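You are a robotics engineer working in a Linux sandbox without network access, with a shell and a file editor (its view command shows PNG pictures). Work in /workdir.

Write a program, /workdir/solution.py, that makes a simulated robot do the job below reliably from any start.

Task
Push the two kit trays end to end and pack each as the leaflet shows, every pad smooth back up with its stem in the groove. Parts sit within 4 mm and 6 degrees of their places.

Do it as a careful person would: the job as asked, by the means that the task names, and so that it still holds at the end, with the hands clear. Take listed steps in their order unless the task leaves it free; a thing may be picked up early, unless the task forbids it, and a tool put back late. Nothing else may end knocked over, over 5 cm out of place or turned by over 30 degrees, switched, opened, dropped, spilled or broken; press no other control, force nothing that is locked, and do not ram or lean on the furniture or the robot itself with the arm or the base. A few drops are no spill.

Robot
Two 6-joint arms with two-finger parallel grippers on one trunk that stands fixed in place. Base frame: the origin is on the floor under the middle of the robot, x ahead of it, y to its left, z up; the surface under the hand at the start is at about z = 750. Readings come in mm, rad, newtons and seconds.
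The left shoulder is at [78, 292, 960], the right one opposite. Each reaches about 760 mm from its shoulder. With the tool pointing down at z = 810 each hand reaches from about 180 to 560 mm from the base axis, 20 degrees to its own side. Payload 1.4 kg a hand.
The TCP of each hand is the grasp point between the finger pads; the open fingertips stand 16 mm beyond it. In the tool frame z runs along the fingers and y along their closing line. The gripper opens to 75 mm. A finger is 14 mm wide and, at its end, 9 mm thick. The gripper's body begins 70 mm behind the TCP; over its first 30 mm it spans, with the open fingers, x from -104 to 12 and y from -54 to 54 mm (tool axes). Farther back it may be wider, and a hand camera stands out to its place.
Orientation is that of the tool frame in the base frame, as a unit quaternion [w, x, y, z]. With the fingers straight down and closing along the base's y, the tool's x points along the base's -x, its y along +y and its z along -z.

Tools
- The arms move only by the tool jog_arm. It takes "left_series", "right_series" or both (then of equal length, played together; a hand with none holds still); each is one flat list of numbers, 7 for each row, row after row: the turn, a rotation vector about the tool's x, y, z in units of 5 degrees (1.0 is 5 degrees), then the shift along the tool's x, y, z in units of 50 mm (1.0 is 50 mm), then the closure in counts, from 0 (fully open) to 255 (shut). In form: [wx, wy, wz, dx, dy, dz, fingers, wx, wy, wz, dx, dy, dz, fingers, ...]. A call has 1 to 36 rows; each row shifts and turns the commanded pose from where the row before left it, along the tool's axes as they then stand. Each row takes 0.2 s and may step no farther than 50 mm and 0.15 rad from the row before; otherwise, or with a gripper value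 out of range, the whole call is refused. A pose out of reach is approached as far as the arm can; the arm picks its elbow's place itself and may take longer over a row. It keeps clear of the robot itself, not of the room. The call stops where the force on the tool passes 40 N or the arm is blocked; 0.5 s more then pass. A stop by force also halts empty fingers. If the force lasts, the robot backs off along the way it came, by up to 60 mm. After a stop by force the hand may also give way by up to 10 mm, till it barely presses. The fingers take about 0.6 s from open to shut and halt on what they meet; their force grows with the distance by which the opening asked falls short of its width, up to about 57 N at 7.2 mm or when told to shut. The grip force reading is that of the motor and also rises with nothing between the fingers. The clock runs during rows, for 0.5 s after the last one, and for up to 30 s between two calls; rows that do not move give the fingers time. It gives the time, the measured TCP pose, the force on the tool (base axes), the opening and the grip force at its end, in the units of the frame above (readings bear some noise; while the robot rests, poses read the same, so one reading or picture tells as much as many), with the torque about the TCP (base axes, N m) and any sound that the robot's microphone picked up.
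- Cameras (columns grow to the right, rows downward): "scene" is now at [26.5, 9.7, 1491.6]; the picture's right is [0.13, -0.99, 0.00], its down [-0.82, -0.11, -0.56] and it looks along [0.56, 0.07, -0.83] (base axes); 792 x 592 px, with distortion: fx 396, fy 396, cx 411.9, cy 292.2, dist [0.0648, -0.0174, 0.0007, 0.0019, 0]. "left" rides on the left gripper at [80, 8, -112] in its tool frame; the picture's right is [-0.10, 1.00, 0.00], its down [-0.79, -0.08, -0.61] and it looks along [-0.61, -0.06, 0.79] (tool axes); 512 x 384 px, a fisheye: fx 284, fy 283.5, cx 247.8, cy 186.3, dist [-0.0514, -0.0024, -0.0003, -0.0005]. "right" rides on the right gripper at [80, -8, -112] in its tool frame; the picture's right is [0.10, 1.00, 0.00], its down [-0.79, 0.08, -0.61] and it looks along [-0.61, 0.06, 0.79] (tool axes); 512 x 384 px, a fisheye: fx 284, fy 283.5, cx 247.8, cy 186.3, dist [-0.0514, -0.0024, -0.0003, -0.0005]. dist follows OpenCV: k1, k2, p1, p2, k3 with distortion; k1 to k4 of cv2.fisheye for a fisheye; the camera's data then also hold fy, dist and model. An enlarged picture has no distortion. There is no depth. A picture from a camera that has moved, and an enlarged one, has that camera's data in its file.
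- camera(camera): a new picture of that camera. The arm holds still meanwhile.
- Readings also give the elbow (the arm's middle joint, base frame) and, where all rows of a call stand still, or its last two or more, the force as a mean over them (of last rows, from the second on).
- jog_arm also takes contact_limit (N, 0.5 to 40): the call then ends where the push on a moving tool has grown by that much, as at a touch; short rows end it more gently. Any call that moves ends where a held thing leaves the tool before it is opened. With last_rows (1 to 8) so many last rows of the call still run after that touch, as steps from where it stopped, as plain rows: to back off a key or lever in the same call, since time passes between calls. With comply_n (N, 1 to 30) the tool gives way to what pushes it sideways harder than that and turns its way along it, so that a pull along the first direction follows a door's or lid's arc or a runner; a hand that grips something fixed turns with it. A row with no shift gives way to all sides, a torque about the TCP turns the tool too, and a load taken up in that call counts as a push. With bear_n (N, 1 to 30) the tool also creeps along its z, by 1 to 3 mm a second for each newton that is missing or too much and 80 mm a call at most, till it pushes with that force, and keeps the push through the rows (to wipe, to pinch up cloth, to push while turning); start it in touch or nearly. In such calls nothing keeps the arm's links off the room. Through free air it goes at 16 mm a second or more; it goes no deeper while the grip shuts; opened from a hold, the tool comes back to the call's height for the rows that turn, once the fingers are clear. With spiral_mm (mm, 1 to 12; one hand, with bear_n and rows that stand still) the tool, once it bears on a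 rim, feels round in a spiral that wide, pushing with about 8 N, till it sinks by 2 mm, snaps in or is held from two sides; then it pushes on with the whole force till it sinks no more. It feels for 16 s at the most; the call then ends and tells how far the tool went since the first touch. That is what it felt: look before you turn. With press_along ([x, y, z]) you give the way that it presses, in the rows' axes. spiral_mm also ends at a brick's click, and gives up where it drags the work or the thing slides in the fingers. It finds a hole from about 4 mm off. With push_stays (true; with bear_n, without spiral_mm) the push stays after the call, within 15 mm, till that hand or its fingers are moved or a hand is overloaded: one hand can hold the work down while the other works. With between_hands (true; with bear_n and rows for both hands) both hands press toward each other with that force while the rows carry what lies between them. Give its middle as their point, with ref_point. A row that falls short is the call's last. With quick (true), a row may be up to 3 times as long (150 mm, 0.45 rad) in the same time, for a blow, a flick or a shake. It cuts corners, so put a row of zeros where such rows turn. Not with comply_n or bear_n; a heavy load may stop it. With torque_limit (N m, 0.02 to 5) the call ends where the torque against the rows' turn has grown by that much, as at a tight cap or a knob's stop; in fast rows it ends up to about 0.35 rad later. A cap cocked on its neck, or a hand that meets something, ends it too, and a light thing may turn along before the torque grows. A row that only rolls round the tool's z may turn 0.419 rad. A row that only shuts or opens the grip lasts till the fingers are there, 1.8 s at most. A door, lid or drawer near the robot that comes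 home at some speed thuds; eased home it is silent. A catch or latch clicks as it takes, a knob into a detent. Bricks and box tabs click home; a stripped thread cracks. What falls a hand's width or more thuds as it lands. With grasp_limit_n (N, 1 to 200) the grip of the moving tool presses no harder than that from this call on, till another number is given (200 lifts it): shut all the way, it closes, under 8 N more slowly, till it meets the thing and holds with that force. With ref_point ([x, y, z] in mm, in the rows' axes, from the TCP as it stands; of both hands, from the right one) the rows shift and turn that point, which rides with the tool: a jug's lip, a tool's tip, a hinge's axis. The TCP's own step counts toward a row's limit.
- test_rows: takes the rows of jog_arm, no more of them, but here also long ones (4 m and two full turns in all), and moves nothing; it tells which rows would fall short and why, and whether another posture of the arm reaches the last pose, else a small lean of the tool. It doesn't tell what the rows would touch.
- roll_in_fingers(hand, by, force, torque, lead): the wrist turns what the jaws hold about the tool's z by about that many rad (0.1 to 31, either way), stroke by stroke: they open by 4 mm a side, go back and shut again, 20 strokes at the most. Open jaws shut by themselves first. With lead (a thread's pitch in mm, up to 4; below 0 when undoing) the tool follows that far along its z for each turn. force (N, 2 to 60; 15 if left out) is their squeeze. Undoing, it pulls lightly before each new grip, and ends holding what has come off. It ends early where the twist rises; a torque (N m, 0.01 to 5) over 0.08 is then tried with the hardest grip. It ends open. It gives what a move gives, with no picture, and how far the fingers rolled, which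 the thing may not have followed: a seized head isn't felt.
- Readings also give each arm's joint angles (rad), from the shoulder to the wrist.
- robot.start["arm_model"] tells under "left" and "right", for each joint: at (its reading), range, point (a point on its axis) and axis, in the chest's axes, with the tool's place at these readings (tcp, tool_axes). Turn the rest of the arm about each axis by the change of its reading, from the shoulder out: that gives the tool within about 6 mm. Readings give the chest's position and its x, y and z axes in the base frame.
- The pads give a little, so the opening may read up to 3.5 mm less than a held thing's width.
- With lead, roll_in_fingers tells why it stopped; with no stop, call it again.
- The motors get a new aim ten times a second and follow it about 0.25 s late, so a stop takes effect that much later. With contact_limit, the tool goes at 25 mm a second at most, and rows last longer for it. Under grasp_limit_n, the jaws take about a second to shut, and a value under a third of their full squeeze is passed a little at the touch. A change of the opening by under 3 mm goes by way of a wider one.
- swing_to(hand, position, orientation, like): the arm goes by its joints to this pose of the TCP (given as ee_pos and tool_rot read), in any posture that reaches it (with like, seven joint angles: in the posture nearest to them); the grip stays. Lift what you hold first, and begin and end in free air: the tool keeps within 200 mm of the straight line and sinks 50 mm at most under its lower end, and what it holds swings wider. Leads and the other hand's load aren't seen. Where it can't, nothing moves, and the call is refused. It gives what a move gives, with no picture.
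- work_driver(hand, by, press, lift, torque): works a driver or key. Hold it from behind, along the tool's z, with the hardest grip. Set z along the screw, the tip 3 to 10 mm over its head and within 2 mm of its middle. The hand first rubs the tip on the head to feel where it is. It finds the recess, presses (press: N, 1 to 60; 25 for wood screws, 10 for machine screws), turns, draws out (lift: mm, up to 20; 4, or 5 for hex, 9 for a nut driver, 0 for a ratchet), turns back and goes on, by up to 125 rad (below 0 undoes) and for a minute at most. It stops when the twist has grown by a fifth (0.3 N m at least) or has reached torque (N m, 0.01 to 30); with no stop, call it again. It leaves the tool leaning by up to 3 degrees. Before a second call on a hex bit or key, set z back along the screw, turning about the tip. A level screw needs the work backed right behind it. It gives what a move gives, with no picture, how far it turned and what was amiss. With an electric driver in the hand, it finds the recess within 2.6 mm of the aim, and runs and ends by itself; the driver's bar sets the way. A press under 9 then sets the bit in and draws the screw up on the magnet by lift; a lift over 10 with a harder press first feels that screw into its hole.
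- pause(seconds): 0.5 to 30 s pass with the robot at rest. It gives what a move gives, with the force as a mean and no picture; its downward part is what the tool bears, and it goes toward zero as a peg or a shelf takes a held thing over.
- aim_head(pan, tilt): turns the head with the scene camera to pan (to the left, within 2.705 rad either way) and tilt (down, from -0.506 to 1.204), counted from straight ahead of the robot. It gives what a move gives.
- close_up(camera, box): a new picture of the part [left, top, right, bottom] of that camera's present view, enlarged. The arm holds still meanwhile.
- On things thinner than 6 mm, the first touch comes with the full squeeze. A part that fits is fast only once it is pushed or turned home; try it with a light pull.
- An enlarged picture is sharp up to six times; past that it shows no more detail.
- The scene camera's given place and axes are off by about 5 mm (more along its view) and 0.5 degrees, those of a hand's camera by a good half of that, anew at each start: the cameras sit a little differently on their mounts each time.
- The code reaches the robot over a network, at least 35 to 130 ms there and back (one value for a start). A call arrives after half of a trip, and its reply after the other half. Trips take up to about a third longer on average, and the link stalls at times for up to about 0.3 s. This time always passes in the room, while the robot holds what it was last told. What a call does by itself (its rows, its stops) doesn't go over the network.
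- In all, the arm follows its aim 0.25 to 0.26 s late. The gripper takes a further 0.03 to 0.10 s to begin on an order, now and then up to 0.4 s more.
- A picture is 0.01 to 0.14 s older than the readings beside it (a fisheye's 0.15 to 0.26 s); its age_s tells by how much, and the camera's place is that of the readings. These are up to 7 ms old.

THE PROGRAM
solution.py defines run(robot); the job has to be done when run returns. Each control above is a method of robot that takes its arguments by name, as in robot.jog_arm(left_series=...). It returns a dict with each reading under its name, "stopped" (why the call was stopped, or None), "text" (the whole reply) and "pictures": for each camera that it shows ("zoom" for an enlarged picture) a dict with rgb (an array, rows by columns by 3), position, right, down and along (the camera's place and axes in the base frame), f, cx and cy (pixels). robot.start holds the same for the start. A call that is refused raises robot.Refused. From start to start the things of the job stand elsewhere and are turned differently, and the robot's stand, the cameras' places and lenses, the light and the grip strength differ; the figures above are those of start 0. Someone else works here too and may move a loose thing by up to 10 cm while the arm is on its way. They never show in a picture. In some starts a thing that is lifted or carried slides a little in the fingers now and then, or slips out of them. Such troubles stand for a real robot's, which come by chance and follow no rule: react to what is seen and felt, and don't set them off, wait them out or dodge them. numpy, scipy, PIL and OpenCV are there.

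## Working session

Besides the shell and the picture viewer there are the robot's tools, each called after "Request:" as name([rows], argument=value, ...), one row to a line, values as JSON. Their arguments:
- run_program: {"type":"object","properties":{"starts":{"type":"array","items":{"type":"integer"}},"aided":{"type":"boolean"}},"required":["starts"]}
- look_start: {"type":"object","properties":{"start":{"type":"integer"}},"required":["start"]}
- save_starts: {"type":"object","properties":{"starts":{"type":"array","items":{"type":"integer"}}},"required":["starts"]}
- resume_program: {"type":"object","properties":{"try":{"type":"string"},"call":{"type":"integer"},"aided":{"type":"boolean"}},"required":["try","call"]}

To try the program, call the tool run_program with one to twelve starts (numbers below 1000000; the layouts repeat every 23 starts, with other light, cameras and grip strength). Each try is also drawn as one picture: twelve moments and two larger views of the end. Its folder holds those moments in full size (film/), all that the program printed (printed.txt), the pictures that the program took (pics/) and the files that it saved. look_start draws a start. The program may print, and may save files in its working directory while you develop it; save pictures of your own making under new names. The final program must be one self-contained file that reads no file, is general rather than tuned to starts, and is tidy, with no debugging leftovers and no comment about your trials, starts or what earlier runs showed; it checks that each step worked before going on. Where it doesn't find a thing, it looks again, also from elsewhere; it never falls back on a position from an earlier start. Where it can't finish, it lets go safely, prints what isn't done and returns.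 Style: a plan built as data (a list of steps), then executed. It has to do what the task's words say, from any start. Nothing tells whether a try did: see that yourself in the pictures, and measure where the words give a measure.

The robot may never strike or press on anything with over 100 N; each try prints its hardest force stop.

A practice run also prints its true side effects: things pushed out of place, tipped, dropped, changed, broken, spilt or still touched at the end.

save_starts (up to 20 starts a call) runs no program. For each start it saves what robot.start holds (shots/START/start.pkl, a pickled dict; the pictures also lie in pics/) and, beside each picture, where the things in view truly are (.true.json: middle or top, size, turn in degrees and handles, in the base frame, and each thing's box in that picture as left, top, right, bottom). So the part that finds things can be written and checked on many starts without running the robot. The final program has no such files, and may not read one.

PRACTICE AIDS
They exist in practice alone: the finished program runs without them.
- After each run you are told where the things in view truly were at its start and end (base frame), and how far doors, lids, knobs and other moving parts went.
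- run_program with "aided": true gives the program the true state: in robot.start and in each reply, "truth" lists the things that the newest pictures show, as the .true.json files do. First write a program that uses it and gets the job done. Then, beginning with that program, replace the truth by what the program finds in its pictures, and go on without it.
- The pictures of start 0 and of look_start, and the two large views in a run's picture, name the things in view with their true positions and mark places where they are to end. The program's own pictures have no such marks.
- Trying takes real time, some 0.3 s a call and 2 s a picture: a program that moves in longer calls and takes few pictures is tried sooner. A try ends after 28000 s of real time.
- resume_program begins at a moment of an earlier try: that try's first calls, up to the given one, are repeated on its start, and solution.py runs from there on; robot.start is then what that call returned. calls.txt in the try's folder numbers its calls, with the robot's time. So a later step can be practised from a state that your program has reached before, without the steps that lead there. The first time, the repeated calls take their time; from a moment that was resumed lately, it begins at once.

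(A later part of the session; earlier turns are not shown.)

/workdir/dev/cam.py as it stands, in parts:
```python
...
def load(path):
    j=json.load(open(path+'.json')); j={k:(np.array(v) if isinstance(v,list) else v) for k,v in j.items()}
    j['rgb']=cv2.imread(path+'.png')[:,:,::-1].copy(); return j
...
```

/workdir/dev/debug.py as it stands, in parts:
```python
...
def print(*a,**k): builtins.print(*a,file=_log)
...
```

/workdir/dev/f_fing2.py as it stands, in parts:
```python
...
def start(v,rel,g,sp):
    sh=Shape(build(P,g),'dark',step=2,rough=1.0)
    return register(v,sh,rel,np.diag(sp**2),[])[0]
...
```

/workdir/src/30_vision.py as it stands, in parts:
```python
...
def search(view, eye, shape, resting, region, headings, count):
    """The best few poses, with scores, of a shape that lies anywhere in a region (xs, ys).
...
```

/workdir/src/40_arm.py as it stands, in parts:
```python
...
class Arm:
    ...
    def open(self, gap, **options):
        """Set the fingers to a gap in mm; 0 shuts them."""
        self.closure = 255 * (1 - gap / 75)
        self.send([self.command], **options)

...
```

Request:
run_program(starts=[0,3,5,6,7,11,18,22], aided=true)

```text
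start 0: the program ran to its end; ended at 4254 s after 4694 calls; force stops 0; side effects: none; picture: runs/048_start0/film.png
truly, at the start (base frame, mm): kit post middle [618.0, 200.0, 804.0], turned 0.0 degrees; kit link arm middle [371.0, -351.0, 764.0], turned -83.0 degrees; kit charging pad middle [406.0, 475.0, 788.0], turned -90.0 degrees; kit screw pouch middle [575.0, -334.0, 771.0], turned -85.0 degrees; kit cable bundle middle [469.0, -343.0, 764.0], turned -87.0 degrees; kit tray middle [437.0, -79.0, 801.0], turned -82.0 degrees; kit post middle [618.0, -45.0, 804.0], turned 0.0 degrees; kit link arm middle [419.0, -347.0, 764.0], turned -86.0 degrees; kit charging pad middle [551.0, 469.0, 788.0], turned -95.0 degrees; kit screw pouch middle [625.0, -329.0, 771.0], turned -85.0 degrees; kit cable bundle middle [525.0, -338.0, 764.0], turned -84.0 degrees; kit tray middle [408.0, 230.0, 801.0], turned -94.0 degrees; small parts board middle [491.0, -341.0, 759.0], turned -85.0 degrees; pad rest middle [479.0, 472.0, 767.0], turned -93.0 degrees; post rest middle [608.0, 75.0, 775.0], turned -90.0 degrees
truly, at the end (base frame, mm): kit post middle [427.0, 156.0, 805.0], turned -1.0 degrees; kit link arm middle [472.0, -124.0, 832.0], turned -90.0 degrees; kit charging pad middle [429.0, 125.0, 849.0], turned -91.0 degrees; kit screw pouch middle [399.0, -167.0, 833.0], turned -1.0 degrees; kit cable bundle middle [468.0, -343.0, 764.0], turned -87.0 degrees; kit tray middle [428.0, -85.0, 801.0], turned -90.0 degrees; kit post middle [428.0, -85.0, 805.0], turned 0.0 degrees; kit link arm middle [469.0, 113.0, 832.0], turned -91.0 degrees; kit charging pad middle [433.0, -113.0, 849.0], turned -90.0 degrees; kit screw pouch middle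 [625.0, -330.0, 771.0], turned -85.0 degrees; kit cable bundle middle [524.0, -338.0, 764.0], turned -84.0 degrees; kit tray middle [426.0, 151.0, 801.0], turned -91.0 degrees; pad rest middle [479.0, 472.0, 767.0], turned -93.0 degrees; small parts board middle [490.0, -341.0, 759.0], turned -85.0 degrees
FAILED pack a pouch into the left tray
FAILED pack a cable into the left tray
FAILED pack a cable into the right tray
== end call 4694 t 4253 real 7003

start 3: the program ran to its end; ended at 818 s after 595 calls; force stops 0; side effects: kit cable2 on the floor; picture: runs/048_start3/film.png
truly, at the start (base frame, mm): kit post middle [618.0, 49.0, 804.0], turned 0.0 degrees; kit link arm middle [389.0, -448.0, 764.0], turned -79.0 degrees; kit charging pad middle [432.0, 312.0, 788.0], turned -83.0 degrees; kit screw pouch middle [591.0, -417.0, 771.0], turned -81.0 degrees; kit cable bundle middle [486.0, -434.0, 764.0], turned -83.0 degrees; kit tray middle [462.0, -165.0, 801.0], turned -86.0 degrees; kit post middle [618.0, -196.0, 804.0], turned 0.0 degrees; kit link arm middle [436.0, -441.0, 764.0], turned -82.0 degrees; kit charging pad middle [576.0, 322.0, 788.0], turned -88.0 degrees; kit screw pouch middle [641.0, -410.0, 771.0], turned -81.0 degrees; kit cable bundle middle [541.0, -425.0, 764.0], turned -80.0 degrees; kit tray middle [423.0, 99.0, 801.0], turned 88.0 degrees; small parts board middle [507.0, -430.0, 759.0], turned -81.0 degrees; post rest middle [608.0, -75.0, 775.0], turned -90.0 degrees; pad rest middle [505.0, 317.0, 767.0], turned -86.0 degrees
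truly, at the end (base frame, mm): kit post middle [421.0, 114.0, 805.0], turned 0.0 degrees; kit link arm middle [473.0, -163.0, 832.0], turned -90.0 degrees; kit charging pad middle [427.0, 86.0, 849.0], turned -89.0 degrees; kit screw pouch middle [399.0, -196.0, 832.0], turned -9.0 degrees; kit cable bundle middle [442.0, -34.0, 827.0], turned 2.0 degrees; kit tray middle [427.0, -121.0, 801.0], turned -89.0 degrees; kit post middle [425.0, -117.0, 806.0], turned -178.0 degrees; kit link arm middle [466.0, 73.0, 832.0], turned -90.0 degrees; kit charging pad middle [432.0, -148.0, 850.0], turned -90.0 degrees; kit screw pouch middle [641.0, -410.0, 771.0], turned -81.0 degrees; kit cable bundle middle [249.0, -592.0, 8.0], turned 132.0 degrees; kit tray middle [421.0, 114.0, 801.0], turned -89.0 degrees; small parts board middle [507.0, -430.0, 759.0], turned -81.0 degrees
FAILED pack a pouch into the left tray
FAILED pack a cable into the left tray
== end call 595 t 817 real 957

start 5: the program ran to its end; ended at 870 s after 632 calls; force stops 0; side effects: none; picture: runs/048_start5/film.png
truly, at the start (base frame, mm): kit post middle [518.0, 49.0, 804.0], turned 0.0 degrees; kit link arm middle [287.0, -462.0, 764.0], turned -93.0 degrees; kit charging pad middle [333.0, 330.0, 788.0], turned -97.0 degrees; kit screw pouch middle [491.0, -481.0, 771.0], turned -95.0 degrees; kit cable bundle middle [384.0, -471.0, 764.0], turned -97.0 degrees; kit tray middle [324.0, -230.0, 801.0], turned -82.0 degrees; kit post middle [518.0, -196.0, 804.0], turned 0.0 degrees; kit link arm middle [335.0, -466.0, 764.0], turned -96.0 degrees; kit charging pad middle [477.0, 306.0, 788.0], turned -102.0 degrees; kit screw pouch middle [541.0, -485.0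, 771.0], turned -95.0 degrees; kit cable bundle middle [440.0, -476.0, 764.0], turned -94.0 degrees; kit tray middle [338.0, 80.0, 801.0], turned -90.0 degrees; post rest middle [508.0, -75.0, 775.0], turned -90.0 degrees; pad rest middle [406.0, 318.0, 767.0], turned -100.0 degrees; leaflet middle [669.0, -59.0, 1017.0], turned -89.0 degrees; small parts board middle [406.0, -473.0, 759.0], turned -95.0 degrees
truly, at the end (base frame, mm): kit post middle [335.0, 109.0, 805.0], turned -1.0 degrees; kit link arm middle [374.0, -176.0, 832.0], turned -93.0 degrees; kit charging pad middle [339.0, 82.0, 849.0], turned -92.0 degrees; kit screw pouch middle [305.0, 27.0, 833.0], turned -2.0 degrees; kit cable bundle middle [356.0, 193.0, 827.0], turned 3.0 degrees; kit tray middle [331.0, -130.0, 801.0], turned -91.0 degrees; kit post middle [329.0, -127.0, 805.0], turned -2.0 degrees; kit link arm middle [378.0, 61.0, 832.0], turned -92.0 degrees; kit charging pad middle [335.0, -157.0, 849.0], turned -92.0 degrees; kit screw pouch middle [541.0, -485.0, 771.0], turned -95.0 degrees; kit cable bundle middle [350.0, -43.0, 827.0], turned 2.0 degrees; kit tray middle [337.0, 108.0, 801.0], turned -92.0 degrees; small parts board middle [406.0, -473.0, 759.0], turned -95.0 degrees; pad rest middle [406.0, 318.0, 767.0], turned -100.0 degrees
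FAILED pack a pouch into the right tray
== end call 632 t 869 real 1087

start 6: the program ran to its end; ended at 850 s after 629 calls; force stops 0; side effects: none; picture: runs/048_start6/film.png
truly, at the start (base frame, mm): kit post middle [568.0, 50.0, 804.0], turned 0.0 degrees; kit link arm middle [322.0, -461.0, 764.0], turned 85.0 degrees; kit charging pad middle [392.0, 323.0, 788.0], turned -86.0 degrees; kit screw pouch middle [525.0, -441.0, 771.0], turned -88.0 degrees; kit cable bundle middle [423.0, -429.0, 764.0], turned 94.0 degrees; kit tray middle [393.0, -209.0, 801.0], turned -81.0 degrees; kit post middle [568.0, -195.0, 804.0], turned 0.0 degrees; kit link arm middle [368.0, -446.0, 764.0], turned -89.0 degrees; kit charging pad middle [537.0, 327.0, 788.0], turned -91.0 degrees; kit screw pouch middle [575.0, -439.0, 771.0], turned -88.0 degrees; kit cable bundle middle [474.0, -443.0, 764.0], turned -87.0 degrees; kit tray middle [385.0, 94.0, 801.0], turned -102.0 degrees; small parts board middle [440.0, -444.0, 759.0], turned -88.0 degrees; pad rest middle [465.0, 325.0, 767.0], turned -89.0 degrees; post rest middle [558.0, -75.0, 775.0], turned -90.0 degrees
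truly, at the end (base frame, mm): kit post middle [392.0, 109.0, 805.0], turned -2.0 degrees; kit link arm middle [436.0, 68.0, 832.0], turned -92.0 degrees; kit charging pad middle [397.0, 84.0, 849.0], turned -92.0 degrees; kit screw pouch middle [363.0, 30.0, 834.0], turned -2.0 degrees; kit cable bundle middle [411.0, 194.0, 828.0], turned 4.0 degrees; kit tray middle [387.0, -127.0, 801.0], turned -91.0 degrees; kit post middle [385.0, -124.0, 804.0], turned -1.0 degrees; kit link arm middle [430.0, -171.0, 832.0], turned -92.0 degrees; kit charging pad middle [390.0, -156.0, 849.0], turned -92.0 degrees; kit screw pouch middle [358.0, -205.0, 833.0], turned 1.0 degrees; kit cable bundle middle [405.0, -38.0, 827.0], turned -2.0 degrees; kit tray middle [393.0, 111.0, 801.0], turned -92.0 degrees; small parts board middle [440.0, -444.0, 759.0], turned -88.0 degrees; pad rest middle [465.0, 325.0, 767.0], turned -89.0 degrees
== end call 629 t 850 real 987

start 7: the program ran to its end; ended at 1030 s after 652 calls; force stops 0; side effects: kit cable1 on the floor; picture: runs/048_start7/film.png
truly, at the start (base frame, mm): kit post middle [518.0, 49.0, 804.0], turned 0.0 degrees; kit link arm middle [272.0, -480.0, 764.0], turned -92.0 degrees; kit charging pad middle [347.0, 339.0, 788.0], turned -101.0 degrees; kit screw pouch middle [477.0, -494.0, 771.0], turned -94.0 degrees; kit cable bundle middle [370.0, -487.0, 764.0], turned -96.0 degrees; kit tray middle [360.0, -229.0, 801.0], turned -91.0 degrees; kit post middle [518.0, -196.0, 804.0], turned 0.0 degrees; kit link arm middle [320.0, -483.0, 764.0], turned -95.0 degrees; kit charging pad middle [488.0, 305.0, 788.0], turned -106.0 degrees; kit screw pouch middle [526.0, -498.0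, 771.0], turned -94.0 degrees; kit cable bundle middle [420.0, -513.0, 764.0], turned 74.0 degrees; kit tray middle [338.0, 80.0, 801.0], turned -90.0 degrees; post rest middle [508.0, -75.0, 775.0], turned -90.0 degrees; pad rest middle [418.0, 322.0, 767.0], turned -104.0 degrees; leaflet middle [662.0, -77.0, 1017.0], turned -90.0 degrees; small parts board middle [392.0, -489.0, 759.0], turned -94.0 degrees
truly, at the end (base frame, mm): kit post middle [338.0, 110.0, 805.0], turned -1.0 degrees; kit link arm middle [379.0, -174.0, 832.0], turned -91.0 degrees; kit charging pad middle [346.0, 81.0, 850.0], turned -90.0 degrees; kit screw pouch middle [315.0, 9.0, 855.0], turned -14.0 degrees; kit cable bundle middle [-52.0, -691.0, 8.0], turned 14.0 degrees; kit tray middle [335.0, -129.0, 801.0], turned -91.0 degrees; kit post middle [332.0, -131.0, 806.0], turned 179.0 degrees; kit link arm middle [320.0, -483.0, 764.0], turned -95.0 degrees; kit charging pad middle [338.0, -155.0, 850.0], turned -91.0 degrees; kit screw pouch middle [290.0, -213.0, 786.0], turned 179.0 degrees; kit cable bundle middle [420.0, -513.0, 764.0], turned 74.0 degrees; kit tray middle [342.0, 108.0, 801.0], turned -90.0 degrees; small parts board middle [392.0, -489.0, 759.0], turned -94.0 degrees; pad rest middle [418.0, 322.0, 767.0], turned -104.0 degrees
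VISION missed 1 post head
FAILED pack a post into the right tray
FAILED pack a link into the left tray
FAILED pack a link into the right tray
FAILED pack a pouch into the left tray
FAILED pack a pouch into the right tray
FAILED pack a cable into the left tray
FAILED pack a cable into the right tray
== end call 652 t 1030 real 1171

start 11: the program ran to its end; ended at 942 s after 683 calls; force stops 0; side effects: kit link2 on the floor; picture: runs/048_start11/film.png
truly, at the start (base frame, mm): kit post middle [568.0, -1.0, 804.0], turned 0.0 degrees; kit link arm middle [328.0, -499.0, 764.0], turned -97.0 degrees; kit charging pad middle [363.0, 253.0, 788.0], turned -88.0 degrees; kit screw pouch middle [531.0, -532.0, 771.0], turned -99.0 degrees; kit cable bundle middle [425.0, -515.0, 764.0], turned -101.0 degrees; kit tray middle [393.0, -259.0, 801.0], turned -91.0 degrees; kit post middle [568.0, -246.0, 804.0], turned 0.0 degrees; kit link arm middle [376.0, -506.0, 764.0], turned -100.0 degrees; kit charging pad middle [508.0, 252.0, 788.0], turned -93.0 degrees; kit screw pouch middle [580.0, -540.0, 771.0], turned -99.0 degrees; kit cable bundle middle [480.0, -524.0, 764.0], turned -98.0 degrees; kit tray middle [388.0, 30.0, 801.0], turned -90.0 degrees; pad rest middle [436.0, 253.0, 767.0], turned -91.0 degrees; small parts board middle [447.0, -518.0, 759.0], turned -99.0 degrees
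truly, at the end (base frame, mm): kit post middle [386.0, 77.0, 805.0], turned -2.0 degrees; kit link arm middle [426.0, -203.0, 832.0], turned -93.0 degrees; kit charging pad middle [393.0, 46.0, 849.0], turned -92.0 degrees; kit screw pouch middle [357.0, -5.0, 835.0], turned -2.0 degrees; kit cable bundle middle [409.0, 162.0, 827.0], turned 1.0 degrees; kit tray middle [384.0, -162.0, 801.0], turned -93.0 degrees; kit post middle [493.0, -184.0, 799.0], turned -177.0 degrees; kit charging pad middle [387.0, -190.0, 850.0], turned -92.0 degrees; kit screw pouch middle [356.0, -244.0, 767.0], turned 0.0 degrees; kit cable bundle middle [396.0, -74.0, 818.0], turned -2.0 degrees; kit tray middle [389.0, 76.0, 801.0], turned -92.0 degrees; small parts board middle [445.0, -517.0, 759.0], turned -99.0 degrees
VISION missed 1 post head
VISION missed 1 post hand
VISION missed 1 post hand
VISION missed 1 post head
VISION missed 1 post hand
VISION missed 1 post hand
VISION missed 1 post head
VISION missed 1 post hand
VISION missed 1 post hand
FAILED pack a post into the right tray
VISION missed 1 link head
VISION missed 1 link hand
VISION missed 1 link hand
VISION missed 1 link hand
FAILED pack a link into the left tray
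== end call 683 t 942 real 1110

start 18: the program ran to its end; ended at 1272 s after 1110 calls; force stops 0; side effects: none; picture: runs/048_start18/film.png
truly, at the start (base frame, mm): kit post middle [618.0, 199.0, 804.0], turned 0.0 degrees; kit link arm middle [376.0, -300.0, 764.0], turned -91.0 degrees; kit charging pad middle [418.0, 419.0, 788.0], turned -87.0 degrees; kit screw pouch middle [581.0, -310.0, 771.0], turned -93.0 degrees; kit cable bundle middle [474.0, -305.0, 764.0], turned -95.0 degrees; kit tray middle [438.0, -61.0, 801.0], turned 73.0 degrees; kit post middle [618.0, -46.0, 804.0], turned 0.0 degrees; kit link arm middle [424.0, -302.0, 764.0], turned -94.0 degrees; kit charging pad middle [563.0, 419.0, 788.0], turned -92.0 degrees; kit screw pouch middle [631.0, -313.0, 771.0], turned -93.0 degrees; kit cable bundle middle [530.0, -308.0, 764.0], turned -92.0 degrees; kit tray middle [438.0, 230.0, 801.0], turned -90.0 degrees; small parts board middle [496.0, -306.0, 759.0], turned -93.0 degrees; pad rest middle [491.0, 419.0, 767.0], turned -90.0 degrees; post rest middle [608.0, 75.0, 775.0], turned -90.0 degrees
truly, at the end (base frame, mm): kit post middle [445.0, 155.0, 805.0], turned -1.0 degrees; kit link arm middle [488.0, -126.0, 832.0], turned -90.0 degrees; kit charging pad middle [447.0, 128.0, 849.0], turned -91.0 degrees; kit screw pouch middle [395.0, 75.0, 785.0], turned 177.0 degrees; kit cable bundle middle [462.0, 241.0, 828.0], turned 0.0 degrees; kit tray middle [444.0, -82.0, 801.0], turned -91.0 degrees; kit post middle [444.0, -80.0, 805.0], turned -1.0 degrees; kit link arm middle [487.0, 113.0, 832.0], turned -91.0 degrees; kit charging pad middle [448.0, -111.0, 849.0], turned -91.0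 degrees; kit screw pouch middle [414.0, -162.0, 833.0], turned -2.0 degrees; kit cable bundle middle [530.0, -308.0, 764.0], turned -92.0 degrees; kit tray middle [444.0, 155.0, 801.0], turned -91.0 degrees; pad rest middle [491.0, 419.0, 767.0], turned -90.0 degrees
FAILED pack a cable into the right tray
== end call 1110 t 1272 real 1792

start 22: the program ran to its end; ended at 905 s after 626 calls; force stops 0; side effects: kit link2 on the floor; kit cable2 on the floor; picture: runs/048_start22/film.png
truly, at the start (base frame, mm): kit post middle [618.0, 49.0, 804.0], turned 0.0 degrees; kit link arm middle [369.0, -471.0, 764.0], turned -87.0 degrees; kit charging pad middle [428.0, 301.0, 788.0], turned -90.0 degrees; kit screw pouch middle [574.0, -469.0, 771.0], turned -89.0 degrees; kit cable bundle middle [467.0, -470.0, 764.0], turned -91.0 degrees; kit tray middle [453.0, -230.0, 801.0], turned -80.0 degrees; kit post middle [618.0, -196.0, 804.0], turned 0.0 degrees; kit link arm middle [417.0, -470.0, 764.0], turned -90.0 degrees; kit charging pad middle [573.0, 295.0, 788.0], turned -95.0 degrees; kit screw pouch middle [624.0, -469.0, 771.0], turned -89.0 degrees; kit cable bundle middle [543.0, -493.0, 764.0], turned -90.0 degrees; kit tray middle [438.0, 80.0, 801.0], turned -90.0 degrees; small parts board middle [489.0, -470.0, 759.0], turned -89.0 degrees; pad rest middle [501.0, 298.0, 767.0], turned -93.0 degrees
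truly, at the end (base frame, mm): kit post middle [439.0, 108.0, 805.0], turned -3.0 degrees; kit link arm middle [469.0, -166.0, 851.0], turned -94.0 degrees; kit charging pad middle [443.0, 80.0, 849.0], turned -93.0 degrees; kit screw pouch middle [572.0, -467.0, 771.0], turned -89.0 degrees; kit cable bundle middle [466.0, -22.0, 861.0], turned -1.0 degrees; kit tray middle [426.0, -126.0, 801.0], turned -93.0 degrees; kit post middle [424.0, -126.0, 806.0], turned 178.0 degrees; kit link arm middle [200.0, -564.0, 8.0], turned 129.0 degrees; kit charging pad middle [367.0, -244.0, 793.0], turned -94.0 degrees; kit screw pouch middle [622.0, -468.0, 771.0], turned -89.0 degrees; kit cable bundle middle [187.0, -224.0, 8.0], turned -152.0 degrees; kit tray middle [439.0, 108.0, 801.0], turned -93.0 degrees; small parts board middle [487.0, -470.0, 759.0], turned -89.0 degrees
FAILED pack a post into the right tray
FAILED pack a link into the left tray
FAILED pack a link into the right tray
FAILED pack a pouch into the left tray
FAILED pack a pouch into the right tray
FAILED pack a cable into the left tray
VISION missed 1 cable head
VISION missed 1 cable hand
VISION missed 1 cable hand
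VISION missed 1 cable hand
VISION missed 1 cable head
VISION missed 1 cable hand
VISION missed 1 cable hand
VISION missed 1 cable hand
FAILED pack a cable into the right tray
== end call 626 t 904 real 1056
```

```bash
cd /workdir/runs; for s in 0 3 5 6 7 11 18 22; do echo "#### $s"; grep -E "^(pack|push|turn|find).*: |STOPPED|REPLY" 048_start$s/log.txt | sed -E 's/pack a //; s/ into the / /; s/ tray:/:/' | cut -c1-130 | uniq -c | head -9; done
```

```text
#### 0
      4 pouch left: tray 1 does not come to its place
      4 cable left: tray 1 does not come to its place
      4 cable right: tray 1 does not come to its place
#### 3
      4 pouch left: pouch 2 is not where it was
      1 cable left: cable 2 is not seen in the fingers
      3 cable left: the right arm can't reach there
      1   REPLY 564 heard thud
#### 5
      1 link right: link 2 does not go down into its place
      4 pouch right: pouch 1 is not where it was
      1 cable left: cable 1 is not where it was
#### 6
      1 link right: link 1 does not go down into its place
#### 7
      1   REPLY 173 right hand out of reach, approached as far as the arm can row 1 (row 1: the arm can't take that pose from this posture
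      1 post right: the right arm was stopped (row 1 (row 1: the arm can't take that pose from this posture; short by 0.0 mm and 0.052 rad
      3 post right: post 2 is not seen in the fingers
      4 link left: the right arm can't reach there
      4 link right: the right hand did not get to its place
      4 pouch left: the right hand did not get to its place
      4 pouch right: the right hand did not get to its place
      1 cable left: cable 1 is not seen in the fingers
      3 cable left: the right arm can't reach there
#### 11
      1   STOPPED stopped in row 13 (right hand): the held thing left the tool; the commanded pose is now the measured one
      1   REPLY 141 stopped in row 13 (right hand) the held thing left the tool; the commanded pose is now the measured one
      1 post right: the right arm was stopped (stopped in row 13 (right hand): the held thing left the tool; the commanded pose is now the
      3 post right: the right arm can't reach there
      2 link left: the right hand did not get to its place
      1   STOPPED stopped in row 17 (right hand): the held thing left the tool; the commanded pose is now the measured one
      1   REPLY 414 heard thud
      1   REPLY 414 stopped in row 17 (right hand) the held thing left the tool; the commanded pose is now the measured one
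      1 link left: the right arm was stopped (stopped in row 17 (right hand): the held thing left the tool; the commanded pose is now the 
#### 18
      1 post right: tray 1 is not where it was
      3 cable right: the right hand did not get to its place
      1 cable right: tray 2 does not come to its place
#### 22
      1 push the trays end to end: tray 2 is not where it was
      1   REPLY 182 right hand out of reach, approached as far as the arm can row 1 (row 1: the arm can't take that pose from this posture
      1 post right: the right arm was stopped (row 1 (row 1: the arm can't take that pose from this posture; short by 0.0 mm and 0.052 rad
      3 post right: post 2 is not seen in the fingers
      1 link left: the right hand did not get to its place
      3 link left: the right arm can't reach there
      1   REPLY 252 heard thud, thud
      4 link right: the right hand did not get to its place
      3 pouch left: the right hand did not get to its place
```

```bash
cd /workdir/runs; f(){ awk -v a="== $2 " -v b="== $3 " 'index($0,a)==1{p=1} index($0,b)==1{p=0} p' 048_start$1/log.txt | grep -vE "admit| True [01]\.[7-9]| True 1.00|hand in thing" | cut -c1-${5:-175} | head -$4; }; f 7 4 5 22; grep -E "^17[0-3] " 048_start7/moves.txt; echo; f 11 4 5 12; grep -E "^1(38|39|40|41) " 048_start11/moves.txt
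```

```text
== 4 pack a post into the right tray call 142 t 207 real 271
 pick post 2 right room 15 at [505.1, -194.5, 800.8, -0.2, 3.4, 0.0] grip [-1.4, 44.9, 39.4, 0.0, -30.0, 0.0]
  settle r x1 [-0.9, -0.6, -0.2, -0.1, 0.5, -0.1]
  settle r x1 [0.3, 0.3, 0.4, 0.2, -0.3, -0.2]
  open 0: gap 24.5 force 50.5 hand moved [0.2, -0.1, 0.1, -0.1, 0.0, -0.0]
  lifted gap 24.5 F [ 0.4  0.7 -4.8] lead [ -3.2 -15.2  -3.2  17.8  -4.4   2.7] bias [ 0.5 -3.4  8.5  2.7  1.4  0.5] band [ 4.8 11.3 12.4  7.4  6.1  4.2]
  v64 s post 2: True 0.60/0.70 L321 d=[-0.6, 0.4, -0.3, 0.1, 0.0, -0.1]
    belief post true [ -5.   0. 180.] belief err [-0.6 -0.5 -0.4] yaw -2.0 tilt 90 z [133. 228.]
  settle r x1 [-0.6, 0.8, 1.6, 0.3, 0.2, -0.1]
  v66 s post 2: True 0.67 L300 d=[0.2, -0.6, 0.1, 0.1, -0.1, -0.1]
    belief post true [ -3.   3. 157.] belief err [-0.8 -1.3 -0.2] yaw 0.0 tilt 90 z [111. 204.]
  settle r x5 [-0.8, -0.4, -0.8, 0.1, -0.1, -0.1]
  settle r x1 [0.3, -0.3, 1.1, 0.1, -0.1, 0.0]
  settle r x3 [-0.3, 0.4, 0.2, 0.2, -0.1, 0.1]
  settle r x1 [0.5, -0.8, 0.2, -0.0, -0.2, 0.0]
  press r x3 [1.3, 2.3, 2.1, 0.3, -0.5, 0.2] F [-1.3 -0.4  1.2]
  release at [1.8, 2.4, -0.3, 0.4, -0.3, -0.0] F [0.1 1.2 3.8] lead [-5.  15.9 17.  15.9 -2.6  2. ] bias [-1.9  4.  -0.9  6.3 -0.6  0.8]
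    before post true [ 0.  4. 55.] belief err [-1.3 -0.1 -0.5] yaw 0.0 tilt 90 z [  9. 101.]
  REPLY 173 right hand out of reach, approached as far as the arm can row 1 (row 1: the arm can't take that pose from this posture; short by 0.0 mm and 0.052 rad)
pack a post into the right tray: the right arm was stopped (row 1 (row 1: the arm can't take that pose from this posture; short by 0.0 mm and 0.052 rad))
  MOVED call 175 kit post [ 336. -124.  805.] -> [ 333. -130.  806.] yaw -180.0 tilt 90 z [754.0, 858.0]
  v70 s cable 2: True 0.65 L326 d=[-0.0, -0.0, 0.0, -0.5, 0.0, -0.1]
170 t251.2 r rows 2 q [0.88, 0.14, 0.0, 2.29, 0.22, 2.06, 0.75] p [320.8, -66.2, 853.2] gap 24.5 F [-1.3, -0.4, 1.2] 
171 t252.4 r rows 3 q [0.88, 0.14, 0.0, 2.29, 0.22, 2.06, 0.75] p [320.9, -66.8, 852.6] gap 24.5 F [0.1, 1.2, 3.8] 
173 t254.5 r rows 2 q [0.88, 0.14, 0.0, 2.29, 0.22, 2.06, 0.75] p [321.4, -66.2, 853.3] gap 28.5 F [-0.6, 0.4, 0.2] 

== 4 pack a post into the right tray call 131 t 183 real 244
 pick post 2 right room 22 at [575.0, -244.2, 801.2, -0.1, 0.6, 0.1] grip [-3.8, 44.9, 38.9, 0.0, -38.0, 0.0]
  settle r x1 [0.0, -0.7, 0.3, 0.0, -0.1, 0.3]
  settle r x1 [-0.7, 0.5, 0.4, -0.0, -0.0, 0.1]
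  open 0: gap 24.5 force 50.0 hand moved [-0.1, -0.2, -0.7, -0.2, 0.0, -0.2]
  lifted gap 24.5 F [ 0.   0.1 -5.1] lead [ -4.9 -19.5  -4.7  11.1  -7.    3.2] bias [-1.7 -5.8  3.6  0.9 -0.9 -2.2] band [ 3.6 12.2  8.7  8.6  5.6  5.5]
  STOPPED stopped in row 13 (right hand): the held thing left the tool; the commanded pose is now the measured one
  REPLY 141 stopped in row 13 (right hand) the held thing left the tool; the commanded pose is now the measured one
pack a post into the right tray: the right arm was stopped (stopped in row 13 (right hand): the held thing left the tool; the commanded pose is now the measured one)
  open 6: gap 5.9 force 0.1 hand moved [2.4, 0.8, 0.4, 0.0, -0.1, -0.1]
  MOVED call 144 kit tray [ 376. -165.  801.] -> [ 352. -168.  801.] yaw -88.0 tilt 0 z [750.0, 853.0]
  MOVED call 144 kit post [ 568. -246.  804.] -> [ 467. -185.  800.] yaw -177.0 tilt 92 z [738.0, 863.0]
138 t200.0 r rows 3 q [0.23, 0.66, 0.0, 1.6, 0.28, 1.72, 0.12] p [558.6, -202.5, 837.6] gap 43.9 F [-4.3, -1.0, 1.0] 
139 t201.2 r rows 2 q [0.23, 0.66, 0.0, 1.6, 0.28, 1.72, 0.12] p [558.5, -202.7, 836.9] gap 24.5 F [-5.0, -0.5, 0.7] 
140 t202.6 r rows 4 q [0.23, 0.63, 0.0, 1.56, 0.36, 1.72, 0.12] p [560.5, -202.8, 858.1] gap 24.5 F [0.0, 0.1, -5.1] 
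141 t205.7 r rows 15 q [0.54, 0.05, 0.0, 1.89, 0.59, 1.96, 0.39] p [414.1, -143.5, 977.1] gap 0.3 F [-3.0, -1.2, -2.3] 
```

```bash
cd /workdir/runs; cat > ../dev/st.sh <<'EOF'
#!/bin/bash
# st.sh RUN FROM TO [lines] [width]
awk -v a="== $2 " -v b="== $3 " 'index($0,a)==1{p=1} index($0,b)==1{p=0} p' /workdir/runs/$1/log.txt | grep -vE "admit| True (0\.[0-9]+/)?[01]\.[6-9]| True 1.00|hand in thing|settle . x[012] |^    belief|lifted gap|open [0-9]+:|REPLY.*(stopped in|left the)" | sed -E 's/ lead .*//; s/, / /g; s/  +/ /g' | cut -c1-${5:-150} | head -${4:-30}
EOF
chmod +x ../dev/st.sh; python -c "
import pickle;s=pickle.load(open('/workdir/shots/7/start.pkl','rb'));print(s['arm_model']['right']['range'])"; grep -E "^(178|179|180|182) " 048_start22/moves.txt; ../dev/st.sh 048_start22 4 5 9; grep -B3 -A1 -m1 "row 1 (row" 048_start7/printed.txt 048_start7/calls.txt | cut -c1-300; sed -n 170,174p 048_start7/calls.txt | cut -c1-300
```

```text
[[-2.58309, 3.01942], [-1.53589, 2.05949], [0.0, 0.0], [0.03491, 3.05433], [-1.53589, 1.53589], [0.03491, 3.10669], [-2.05949, 2.05949]]
178 t245.7 r rows 3 q [0.7, 0.34, 0.0, 2.1, 0.07, 2.06, 0.59] p [416.3, -73.7, 850.3] gap 24.2 F [-0.1, 0.4, 1.5] 
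179 t246.9 r rows 3 q [0.7, 0.34, 0.0, 2.1, 0.07, 2.06, 0.59] p [415.9, -73.0, 849.8] gap 24.2 F [-2.6, -1.9, 2.6] 
180 t248.1 r rows 3 q [0.7, 0.34, 0.0, 2.1, 0.07, 2.06, 0.59] p [415.7, -73.3, 849.4] gap 24.2 F [0.4, 0.8, 3.5] 
182 t250.3 r rows 2 q [0.7, 0.34, 0.0, 2.1, 0.07, 2.06, 0.59] p [415.9, -72.6, 850.1] gap 28.5 F [-0.3, -0.9, 0.1] 
== 4 pack a post into the right tray call 158 t 210 real 298
 pick post 2 right room 27 at [607.8 -202.1 799.6 0.2 0.7 -0.3] grip [-3.8 44.9 38.9 0.0 -38.0 0.0]
 v81 r tray 1: None 1.00 L88 d=[-0.1 -0.2 -0.1 -0.0 0.1 -0.1]
 press r x3 [1.7 1.3 3.7 0.3 -0.6 -0.1] F [-2.6 -1.9 2.6]
 release at [2.0 1.8 1.2 0.5 -0.4 -0.2] F [0.4 0.8 3.5]
 before post true [-0.3 5. 57. ] belief err [-1. -1.7 -0.9] yaw -120.0 tilt 90 z [ 11. 103.]
 REPLY 182 right hand out of reach approached as far as the arm can row 1 (row 1: the arm can't take that pose from this posture; short by 0.0 mm and 
pack a post into the right tray: the right arm was stopped (row 1 (row 1: the arm can't take that pose from this posture; short by 0.0 mm and 0.052 ra
 MOVED call 184 kit post [ 428. -123. 807.] -> [ 425. -129. 806.] yaw 178.0 tilt 90 z [754.0 858.0]
170 251.2 s jog_arm
171 252.4 s jog_arm
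172 252.6 s camera
173 254.5 s jog_arm
174 260.8 s jog_arm
```

```bash
cd /workdir/runs; ../dev/st.sh 048_start0 9 10 16 170; echo; ../dev/st.sh 048_start3 9 10 12; echo;  ../dev/st.sh 048_start3 11 12 14; echo; ../dev/st.sh 048_start18 12 13 14
```

```text
== 9 pack a pouch into the left tray call 595 t 767 real 966
 push tray 1 at [-73.5 0. ] way [1 0] need 1.1 from [421.7 152.0 749.2 0.3 0.3 0.1]
 -> left 1.3 at [421.6 151.6 749.1 0.3 0.3 -0.0]
 push tray 1 at [-73.5 0. ] way [1 0] need 1.5 from [421.3 151.8 749.1 0.3 0.3 0.0]
 -> left 1.9 at [421.0 151.7 749.1 0.3 0.2 0.0]
 push tray 1 at [-73.5 0. ] way [1 0] need 2.2 from [420.7 151.9 749.1 0.3 0.2 -0.0]
 -> left 1.7 at [421.2 152.0 749.0 0.3 0.2 -0.2]
 push tray 1 at [-73.5 -85. ] way [1 0] need 2.8 from [420.9 152.1 749.0 0.3 0.2 -0.3]
 settle l x3 [1.6 -0.4 1.1 -0.1 -0.1 0.0]
 v255 s tray 1: None 0.00 L0 d=[0.0 0.0 0.0 0.0 0.0 0.0]
 v257 s tray 1: None 0.00 L0 d=[0.0 0.0 0.0 0.0 0.0 0.0]
 v259 s tray 1: None 0.00 L0 d=[0.0 0.0 0.0 0.0 0.0 0.0]
 v261 s tray 1: None 0.00 L0 d=[0.0 0.0 0.0 0.0 0.0 0.0]
 v263 s tray 1: None 0.00 L0 d=[0.0 0.0 0.0 0.0 0.0 0.0]
 v265 s tray 1: None 0.00 L0 d=[0.0 0.0 0.0 0.0 0.0 0.0]
 v267 s tray 1: None 0.77 L52 d=[-3.3 0.0 -0.1 0.0 -0.0 -0.4]

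== 9 pack a pouch into the left tray call 406 t 554 real 616
 pick pouch 2 right room 14 at [576.0 -427.1 756.0 0.4 -0.2 -83.0] grip [-21.0 -0.9 40.2 3.0 -7.0 -0.2]
 v138 r pouch 2: False 0.00/0.00 L79 d=[-0.0 -0.0 0.0 -0.0 -0.0 -0.0]
pack a pouch into the left tray: pouch 2 is not where it was
 push tray 1 at [73.5 0. ] way [-1 0] need 3.2 from [419.2 -129.8 750.1 0.0 -0.0 -0.2]
 -> left 2.5 at [418.4 -130.0 750.1 0.0 -0.0 0.6]
 push tray 1 at [ 73.5 -85. ] way [-1 0] need 4.2 from [418.4 -129.9 750.0 0.0 -0.0 0.7]
 -> left 0.9 at [416.6 -130.1 750.0 0.0 0.0 -0.4]
 pick pouch 2 right room 15 at [576.1 -426.9 756.0 0.7 -0.5 -83.0] grip [-21.0 -0.9 40.2 3.0 -7.0 -0.2]
 v165 r pouch 2: False 0.37/0.32 L79 d=[-0.0 -0.7 -0.0 -0.0 -0.0 -0.0]
pack a pouch into the left tray: pouch 2 is not where it was
 pick pouch 2 right room 11 at [576.3 -426.8 756.0 1.0 -0.7 -83.0] grip [-22.5 0.0 40.6 0.0 -12.0 0.0]

== 11 pack a cable into the left tray call 536 t 720 real 848
 pick cable 2 right room 23 at [529.3 -436.1 756.1 0.1 -0.3 -81.3] grip [-4.9 0.5 20.9 0.0 -30.0 0.0]
 v188 r cable 2: True 0.57/0.54 L122 d=[0.3 -0.5 0.3 -0.2 0.0 0.1]
 v189 s cable 2: None 0.00 L0 d=[0.0 0.0 0.0 0.0 0.0 0.0]
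 v190 r cable 2: False 0.46/0.49 L102 d=[0.0 0.0 -0.0 0.1 0.1 0.2]
 v191 s cable 2: None 0.00 L0 d=[0.0 0.0 0.0 0.0 0.0 0.0]
pack a cable into the left tray: cable 2 is not seen in the fingers
 v195 s cable 2: None 0.00 L0 d=[0.0 0.0 0.0 0.0 0.0 0.0]
pack a cable into the left tray: the right arm can't reach there
pack a cable into the left tray: the right arm can't reach there
pack a cable into the left tray: the right arm can't reach there
FAILED pack a cable into the left tray
 SOUND heard: thud
 REPLY 564 heard thud

== 12 pack a cable into the right tray call 726 t 924 real 1177
 pick cable 2 right room 12 at [525.0 -308.0 756.0 0.0 -0.1 -90.5] grip [-6.4 0.5 20.6 0.0 -35.0 0.0]
 settle r x6 [0.4 16.5 5.0 6.1 -0.3 -0.3]
pack a cable into the right tray: the right hand did not get to its place
 pick cable 2 right room 11 at [524.4 -308.0 756.5 -0.0 -0.3 -90.7] grip [-6.4 0.5 20.6 0.0 -35.0 0.0]
 settle r x6 [3.5 18.6 3.5 6.4 -0.9 -0.5]
pack a cable into the right tray: the right hand did not get to its place
 pick cable 2 right room 11 at [524.1 -308.0 756.8 -0.0 -0.4 -90.8] grip [-6.4 0.5 20.6 0.0 -35.0 0.0]
 settle r x6 [-1.4 17.9 2.6 6.9 0.3 -0.7]
pack a cable into the right tray: the right hand did not get to its place
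 push tray 2 at [-73.5 0. ] way [1 0] need 3.3 from [433.5 153.3 749.8 0.1 -0.0 -0.5]
 -> left 2.1 at [434.8 156.4 749.8 0.1 -0.0 -1.6]
 push tray 2 at [ 0. 117.5] way [ 0 -1] need 3.7 from [435.0 156.5 749.8 0.1 -0.0 -1.6]
 -> left 2.5 at [435.3 155.3 749.8 0.1 0.0 -1.7]
```

```bash
cd /workdir/runs; cat > ../dev/acc.py <<'EOF'
import sys,glob,re,numpy as np
G={'post':(-2,2.3,55),'link':(44.7,-40.5,82),'pad':(3.7,-27.8,99),'pouch':(-27.3,-76.7,84.5),'cable':(14.3,88,77)}
def fmt(k,l):
    c=[float(x) for x in re.search(r'\[([^\]]*)\]',l).group(1).split()]; y=float(re.search(r'yaw (\S+)',l).group(1)); y=(y+90)%180-90
    if k in('link','pad'): y=(y+90+45)%90-45
    y=(y+45)%90-45
    z=[float(x) for x in re.search(r'z \[([^\]]*)\]',l).group(1).split()]
    return '%.0f,%.0f,%.0f y%.0f e%.0f'%(*np.subtract(c,G[k]),y,z[1]-z[0])
tags=sys.argv[2].split(',') if sys.argv[2:] else ['TRUE']
for k in (sys.argv[3:] or G):
    print('##',k)
    for f in sorted(glob.glob(f'/workdir/runs/{sys.argv[1]}*/log.txt'),key=lambda f:int(f.split('start')[1].split('/')[0].split('_')[0])):
        out=[]
        for l in open(f):
            w=l.split()
            if len(w)>2 and w[0] in tags and k in w[1:3]: out.append((w[0][0]+':' if len(tags)>1 else '')+fmt(k,l))
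        if out: print(f.split('start')[1].split('/')[0]+':',' | '.join(out).replace('-0,','0,').replace('-0 ','0 '),end='\n' if len(tags)>1 else ' || ')
    print()
EOF
python ../dev/acc.py 048; python ../dev/acc.py 048 before,after,packed,TRUE pouch; cat 048*/moves.txt 039*/moves.txt 2>/dev/null | awk '{gsub(/[\[\],]/,""); print $12}' | sort -n | uniq -c | awk '$2>2.0 || $2<1.1' | tr '\n' ' ' | tr -s ' '
```

```text
## post
0: 3,3,0 y0 e95 | 2,-2,0 y0 e95 || 3: 2,-2,0 y-1 e95 | 0,2,1 y1 e104 || 5: 0,-1,0 y1 e95 | 0,1,0 y-1 e95 || 6: 1,-4,0 y0 e95 | 0,1,-1 y0 e95 || 7: -2,0,0 y-1 e95 | -1,-4,1 y0 e104 || 11: -1,-1,0 y0 e95 || 18: 3,-2,0 y0 e95 | 2,0,0 y0 e95 || 22: 2,-2,0 y0 e95 | 0,-2,1 y1 e104 || 
## link
0: -1,2,0 y0 e17 | -1,3,0 y0 e16 || 3: 1,-2,0 y-1 e16 | 0,-1,0 y-1 e17 || 5: -1,-5,0 y-2 e17 | -2,-5,0 y0 e16 || 6: 0,-1,0 y0 e17 | -1,-3,0 y-1 e17 || 7: 0,-4,0 y0 e16 || 11: -1,2,0 y0 e16 || 18: 0,-3,0 y1 e17 | -1,-1,0 y0 e16 || 22: 0,3,19 y-1 e36 || 
## pad
0: 0,2,0 y0 e8 | 1,0,0 y0 e8 || 3: 2,0,0 y0 e8 | 1,1,1 y-1 e8 || 5: -1,2,0 y0 e8 | 1,1,0 y-1 e8 || 6: 1,1,0 y0 e8 | 0,-1,0 y-1 e8 || 7: 0,1,1 y0 e8 | 0,2,1 y0 e8 || 11: 1,-2,0 y0 e8 | 1,0,1 y1 e8 || 18: 0,1,0 y0 e8 | 1,-1,0 y0 e8 || 22: 2,0,0 y0 e8 || 
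## pouch
0: -2,-5,-2 y-1 e67 || 3: -2,2,-2 y-10 e69 || 5: -2,-5,-2 y0 e67 || 6: 0,-5,0 y0 e63 | 0,-2,-2 y2 e63 || 7: 0,-22,20 y-14 e15 | -16,-8,-48 y0 e68 || 11: -2,-5,0 y0 e68 | 4,-7,-68 y3 e30 || 18: -20,-4,-50 y-2 e66 | -1,-4,-2 y-1 e66 || 
## cable
3: 2,-1,0 y1 e33 || 5: 2,-2,0 y5 e33 | 3,-1,0 y3 e34 || 6: 1,-4,1 y6 e35 | 2,1,0 y-1 e34 || 11: 3,-1,0 y3 e34 | -7,0,-9 y1 e67 || 18: 2,-2,1 y1 e34 || 22: 20,18,34 y2 e17 || 
## pouch
0: b:0,-3,10 y0 e59 | a:1,-5,-2 y0 e65 | p:1,-5,-2 y0 e65 | T:-2,-5,-2 y-1 e67
3: b:1,-2,16 y0 e65 | a:-2,3,-2 y-8 e68 | p:-2,3,-2 y-8 e68 | T:-2,2,-2 y-10 e69
5: b:0,-2,2 y0 e42 | a:2,-6,0 y2 e53 | p:2,-5,0 y2 e57 | T:-2,-5,-2 y0 e67
6: b:2,-1,2 y-1 e42 | a:1,-6,0 y-2 e56 | p:1,-6,0 y-2 e56 | b:2,-2,14 y0 e62 | a:0,-2,-2 y2 e63 | p:0,-2,-2 y2 e63 | T:0,-5,0 y0 e63 | T:0,-2,-2 y2 e63
7: T:0,-22,20 y-14 e15 | T:-16,-8,-48 y0 e68
11: b:1,-1,2 y0 e36 | a:0,-4,2 y3 e44 | p:0,-3,2 y5 e48 | b:0,-1,4 y1 e40 | a:4,-7,-68 y3 e30 | p:4,-7,-68 y3 e30 | T:-2,-5,0 y0 e68 | T:4,-7,-68 y3 e30
18: b:-1,-2,2 y0 e37 | a:1,-4,0 y0 e57 | p:1,-4,-2 y0 e59 | b:0,-3,2 y0 e42 | a:1,-4,0 y0 e54 | p:1,-4,0 y0 e55 | T:-20,-4,-50 y-2 e66 | T:-1,-4,-2 y-1 e66

 2 0.76 1 0.77 3 0.78 1 0.82 5 0.92 5 0.93 2 0.94 1 1.05 1 1.06 3 1.07 1 1.08 36 2.01 11 2.02 18 2.03 75 2.04 34 2.05 61 2.06 12 2.07 34 2.08 18 2.09 30 2.1 3 2.11 4 2.12 9 2.13 15 2.14 1 2.16 27 2.17 25 2.18 5 2.19 7 2.2 1 2.21 12 2.23 11 2.24 3 2.25 5 2.3 
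```

View /workdir/runs/048_start6/end_L.jpg

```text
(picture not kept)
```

```bash
cd /workdir; ls runs/048_start6/film | tail -4 | tr '\n' ' '; for f in dev/leaf{2,3,5,6}.py; do echo "-- $f"; head -8 $f | cut -c1-220; done
```

```text
08_649s.png 09_745s.png 10_837s.png 11_850s.png -- dev/leaf2.py
from S import *
from scipy.optimize import least_squares
from scipy.ndimage import map_coordinates
def ringpts(z=100.5):
    P=[];
    for x in np.linspace(-60,60,25): P+=[(x,117.5,z,0,1),(x,-117.5,z,0,-1)]
    for y in np.linspace(-104,104,40): P+=[(73.5,y,z,1,0),(-73.5,y,z,-1,0)]
    for sx in(-1,1):
-- dev/leaf3.py
from leaf2 import *
PL={'post':(POST,pose((-10.6,2.3,53.3))@about('y',-3)),
 'link':(LINK,flat(44.7,-39.8,73,0)),
 'pad':(PAD,flat(14.0,-27.8,95,0)),
 'pouch':(POUCH,flat(-26,-77,72,-90)),
 'cable':(CABLE,pose((13,87.5,66))@about('y',0))}
if os.path.exists('places.py'): exec(open('places.py').read())
def overlay(im,proj,eye,gam=1):
-- dev/leaf5.py
exec(open('leaf3.py').read())
def calib(k,C):
    global g
    g=K(load(f'../runs/007_start15/pics/0{k}_zoom'))@M; im=G(k).astype(float).mean(2)
    full=lambda y:np.r_[15*DEG,52*DEG,y]
    y=least_squares(lambda y:(cam(full(y))[0](np.array([(73.5,117.5,101),(73.5,-117.5,101),(-73.5,-117.5,101),(-73.5,117.5,101)]))-C).ravel(),[1,0,0]).x
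    for reach in(2,1.5,1.5):
        pr=cam(full(y))[0]; a=pr(R[:,:3]); t=pr(R[:,:3]+np.c_[R[:,4],-R[:,3],0*R[:,3]]*.01)-a; n=t[:,::-1]*(1,-1); n/=np.linalg.norm(n,axis=1)[:,None]
-- dev/leaf6.py
exec(open('leaf5.py').read().split("loc=lambda")[0])
pr75=pr
g=K(load('../runs/007_start15/pics/073_zoom'))@M; 
pr73=calib(73,np.array([(418,66),(1380,600),(1090,1196),(118,604)])/4.5+(90,60))
out=[]
for k,(x0,y0),z0 in ((75,(285,135),None),(73,(285,215),0)):
    pr=calib(k,{75:np.array([(318,118),(1510,590),(1268,1165),(72,645)])/4.5+(60,50),73:np.array([(418,66),(1380,600),(1090,1196),(118,604)])/4.5+(90,60)}[k])
    S=10
```

```bash
cd /workdir/dev; python - <<'EOF'
import cv2,numpy as np,glob
a=cv2.imread('../runs/048_start6/film.png'); print(a.shape)
fs=sorted(glob.glob('../runs/007_start15/pics/07[0-9]_zoom*g')); print([f[-14:] for f in fs])
ims=[cv2.resize(cv2.imread(f),(512,384)) for f in fs[2:8]]
while len(ims)<6: ims.append(ims[0]*0)
cv2.imwrite('../v/a.png',np.vstack([np.hstack(ims[:3]),np.hstack(ims[3:])]))
h=a.shape[0]; cv2.imwrite('../v/b.png',a[int(h*.56):])
EOF
```

```text
(1000, 1280, 3)
['s/071_zoom.png', 's/072_zoom.png', 's/073_zoom.png', 's/074_zoom.png', 's/075_zoom.png', 's/076_zoom.png', 's/077_zoom.png', 's/078_zoom.png', 's/079_zoom.png']
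```

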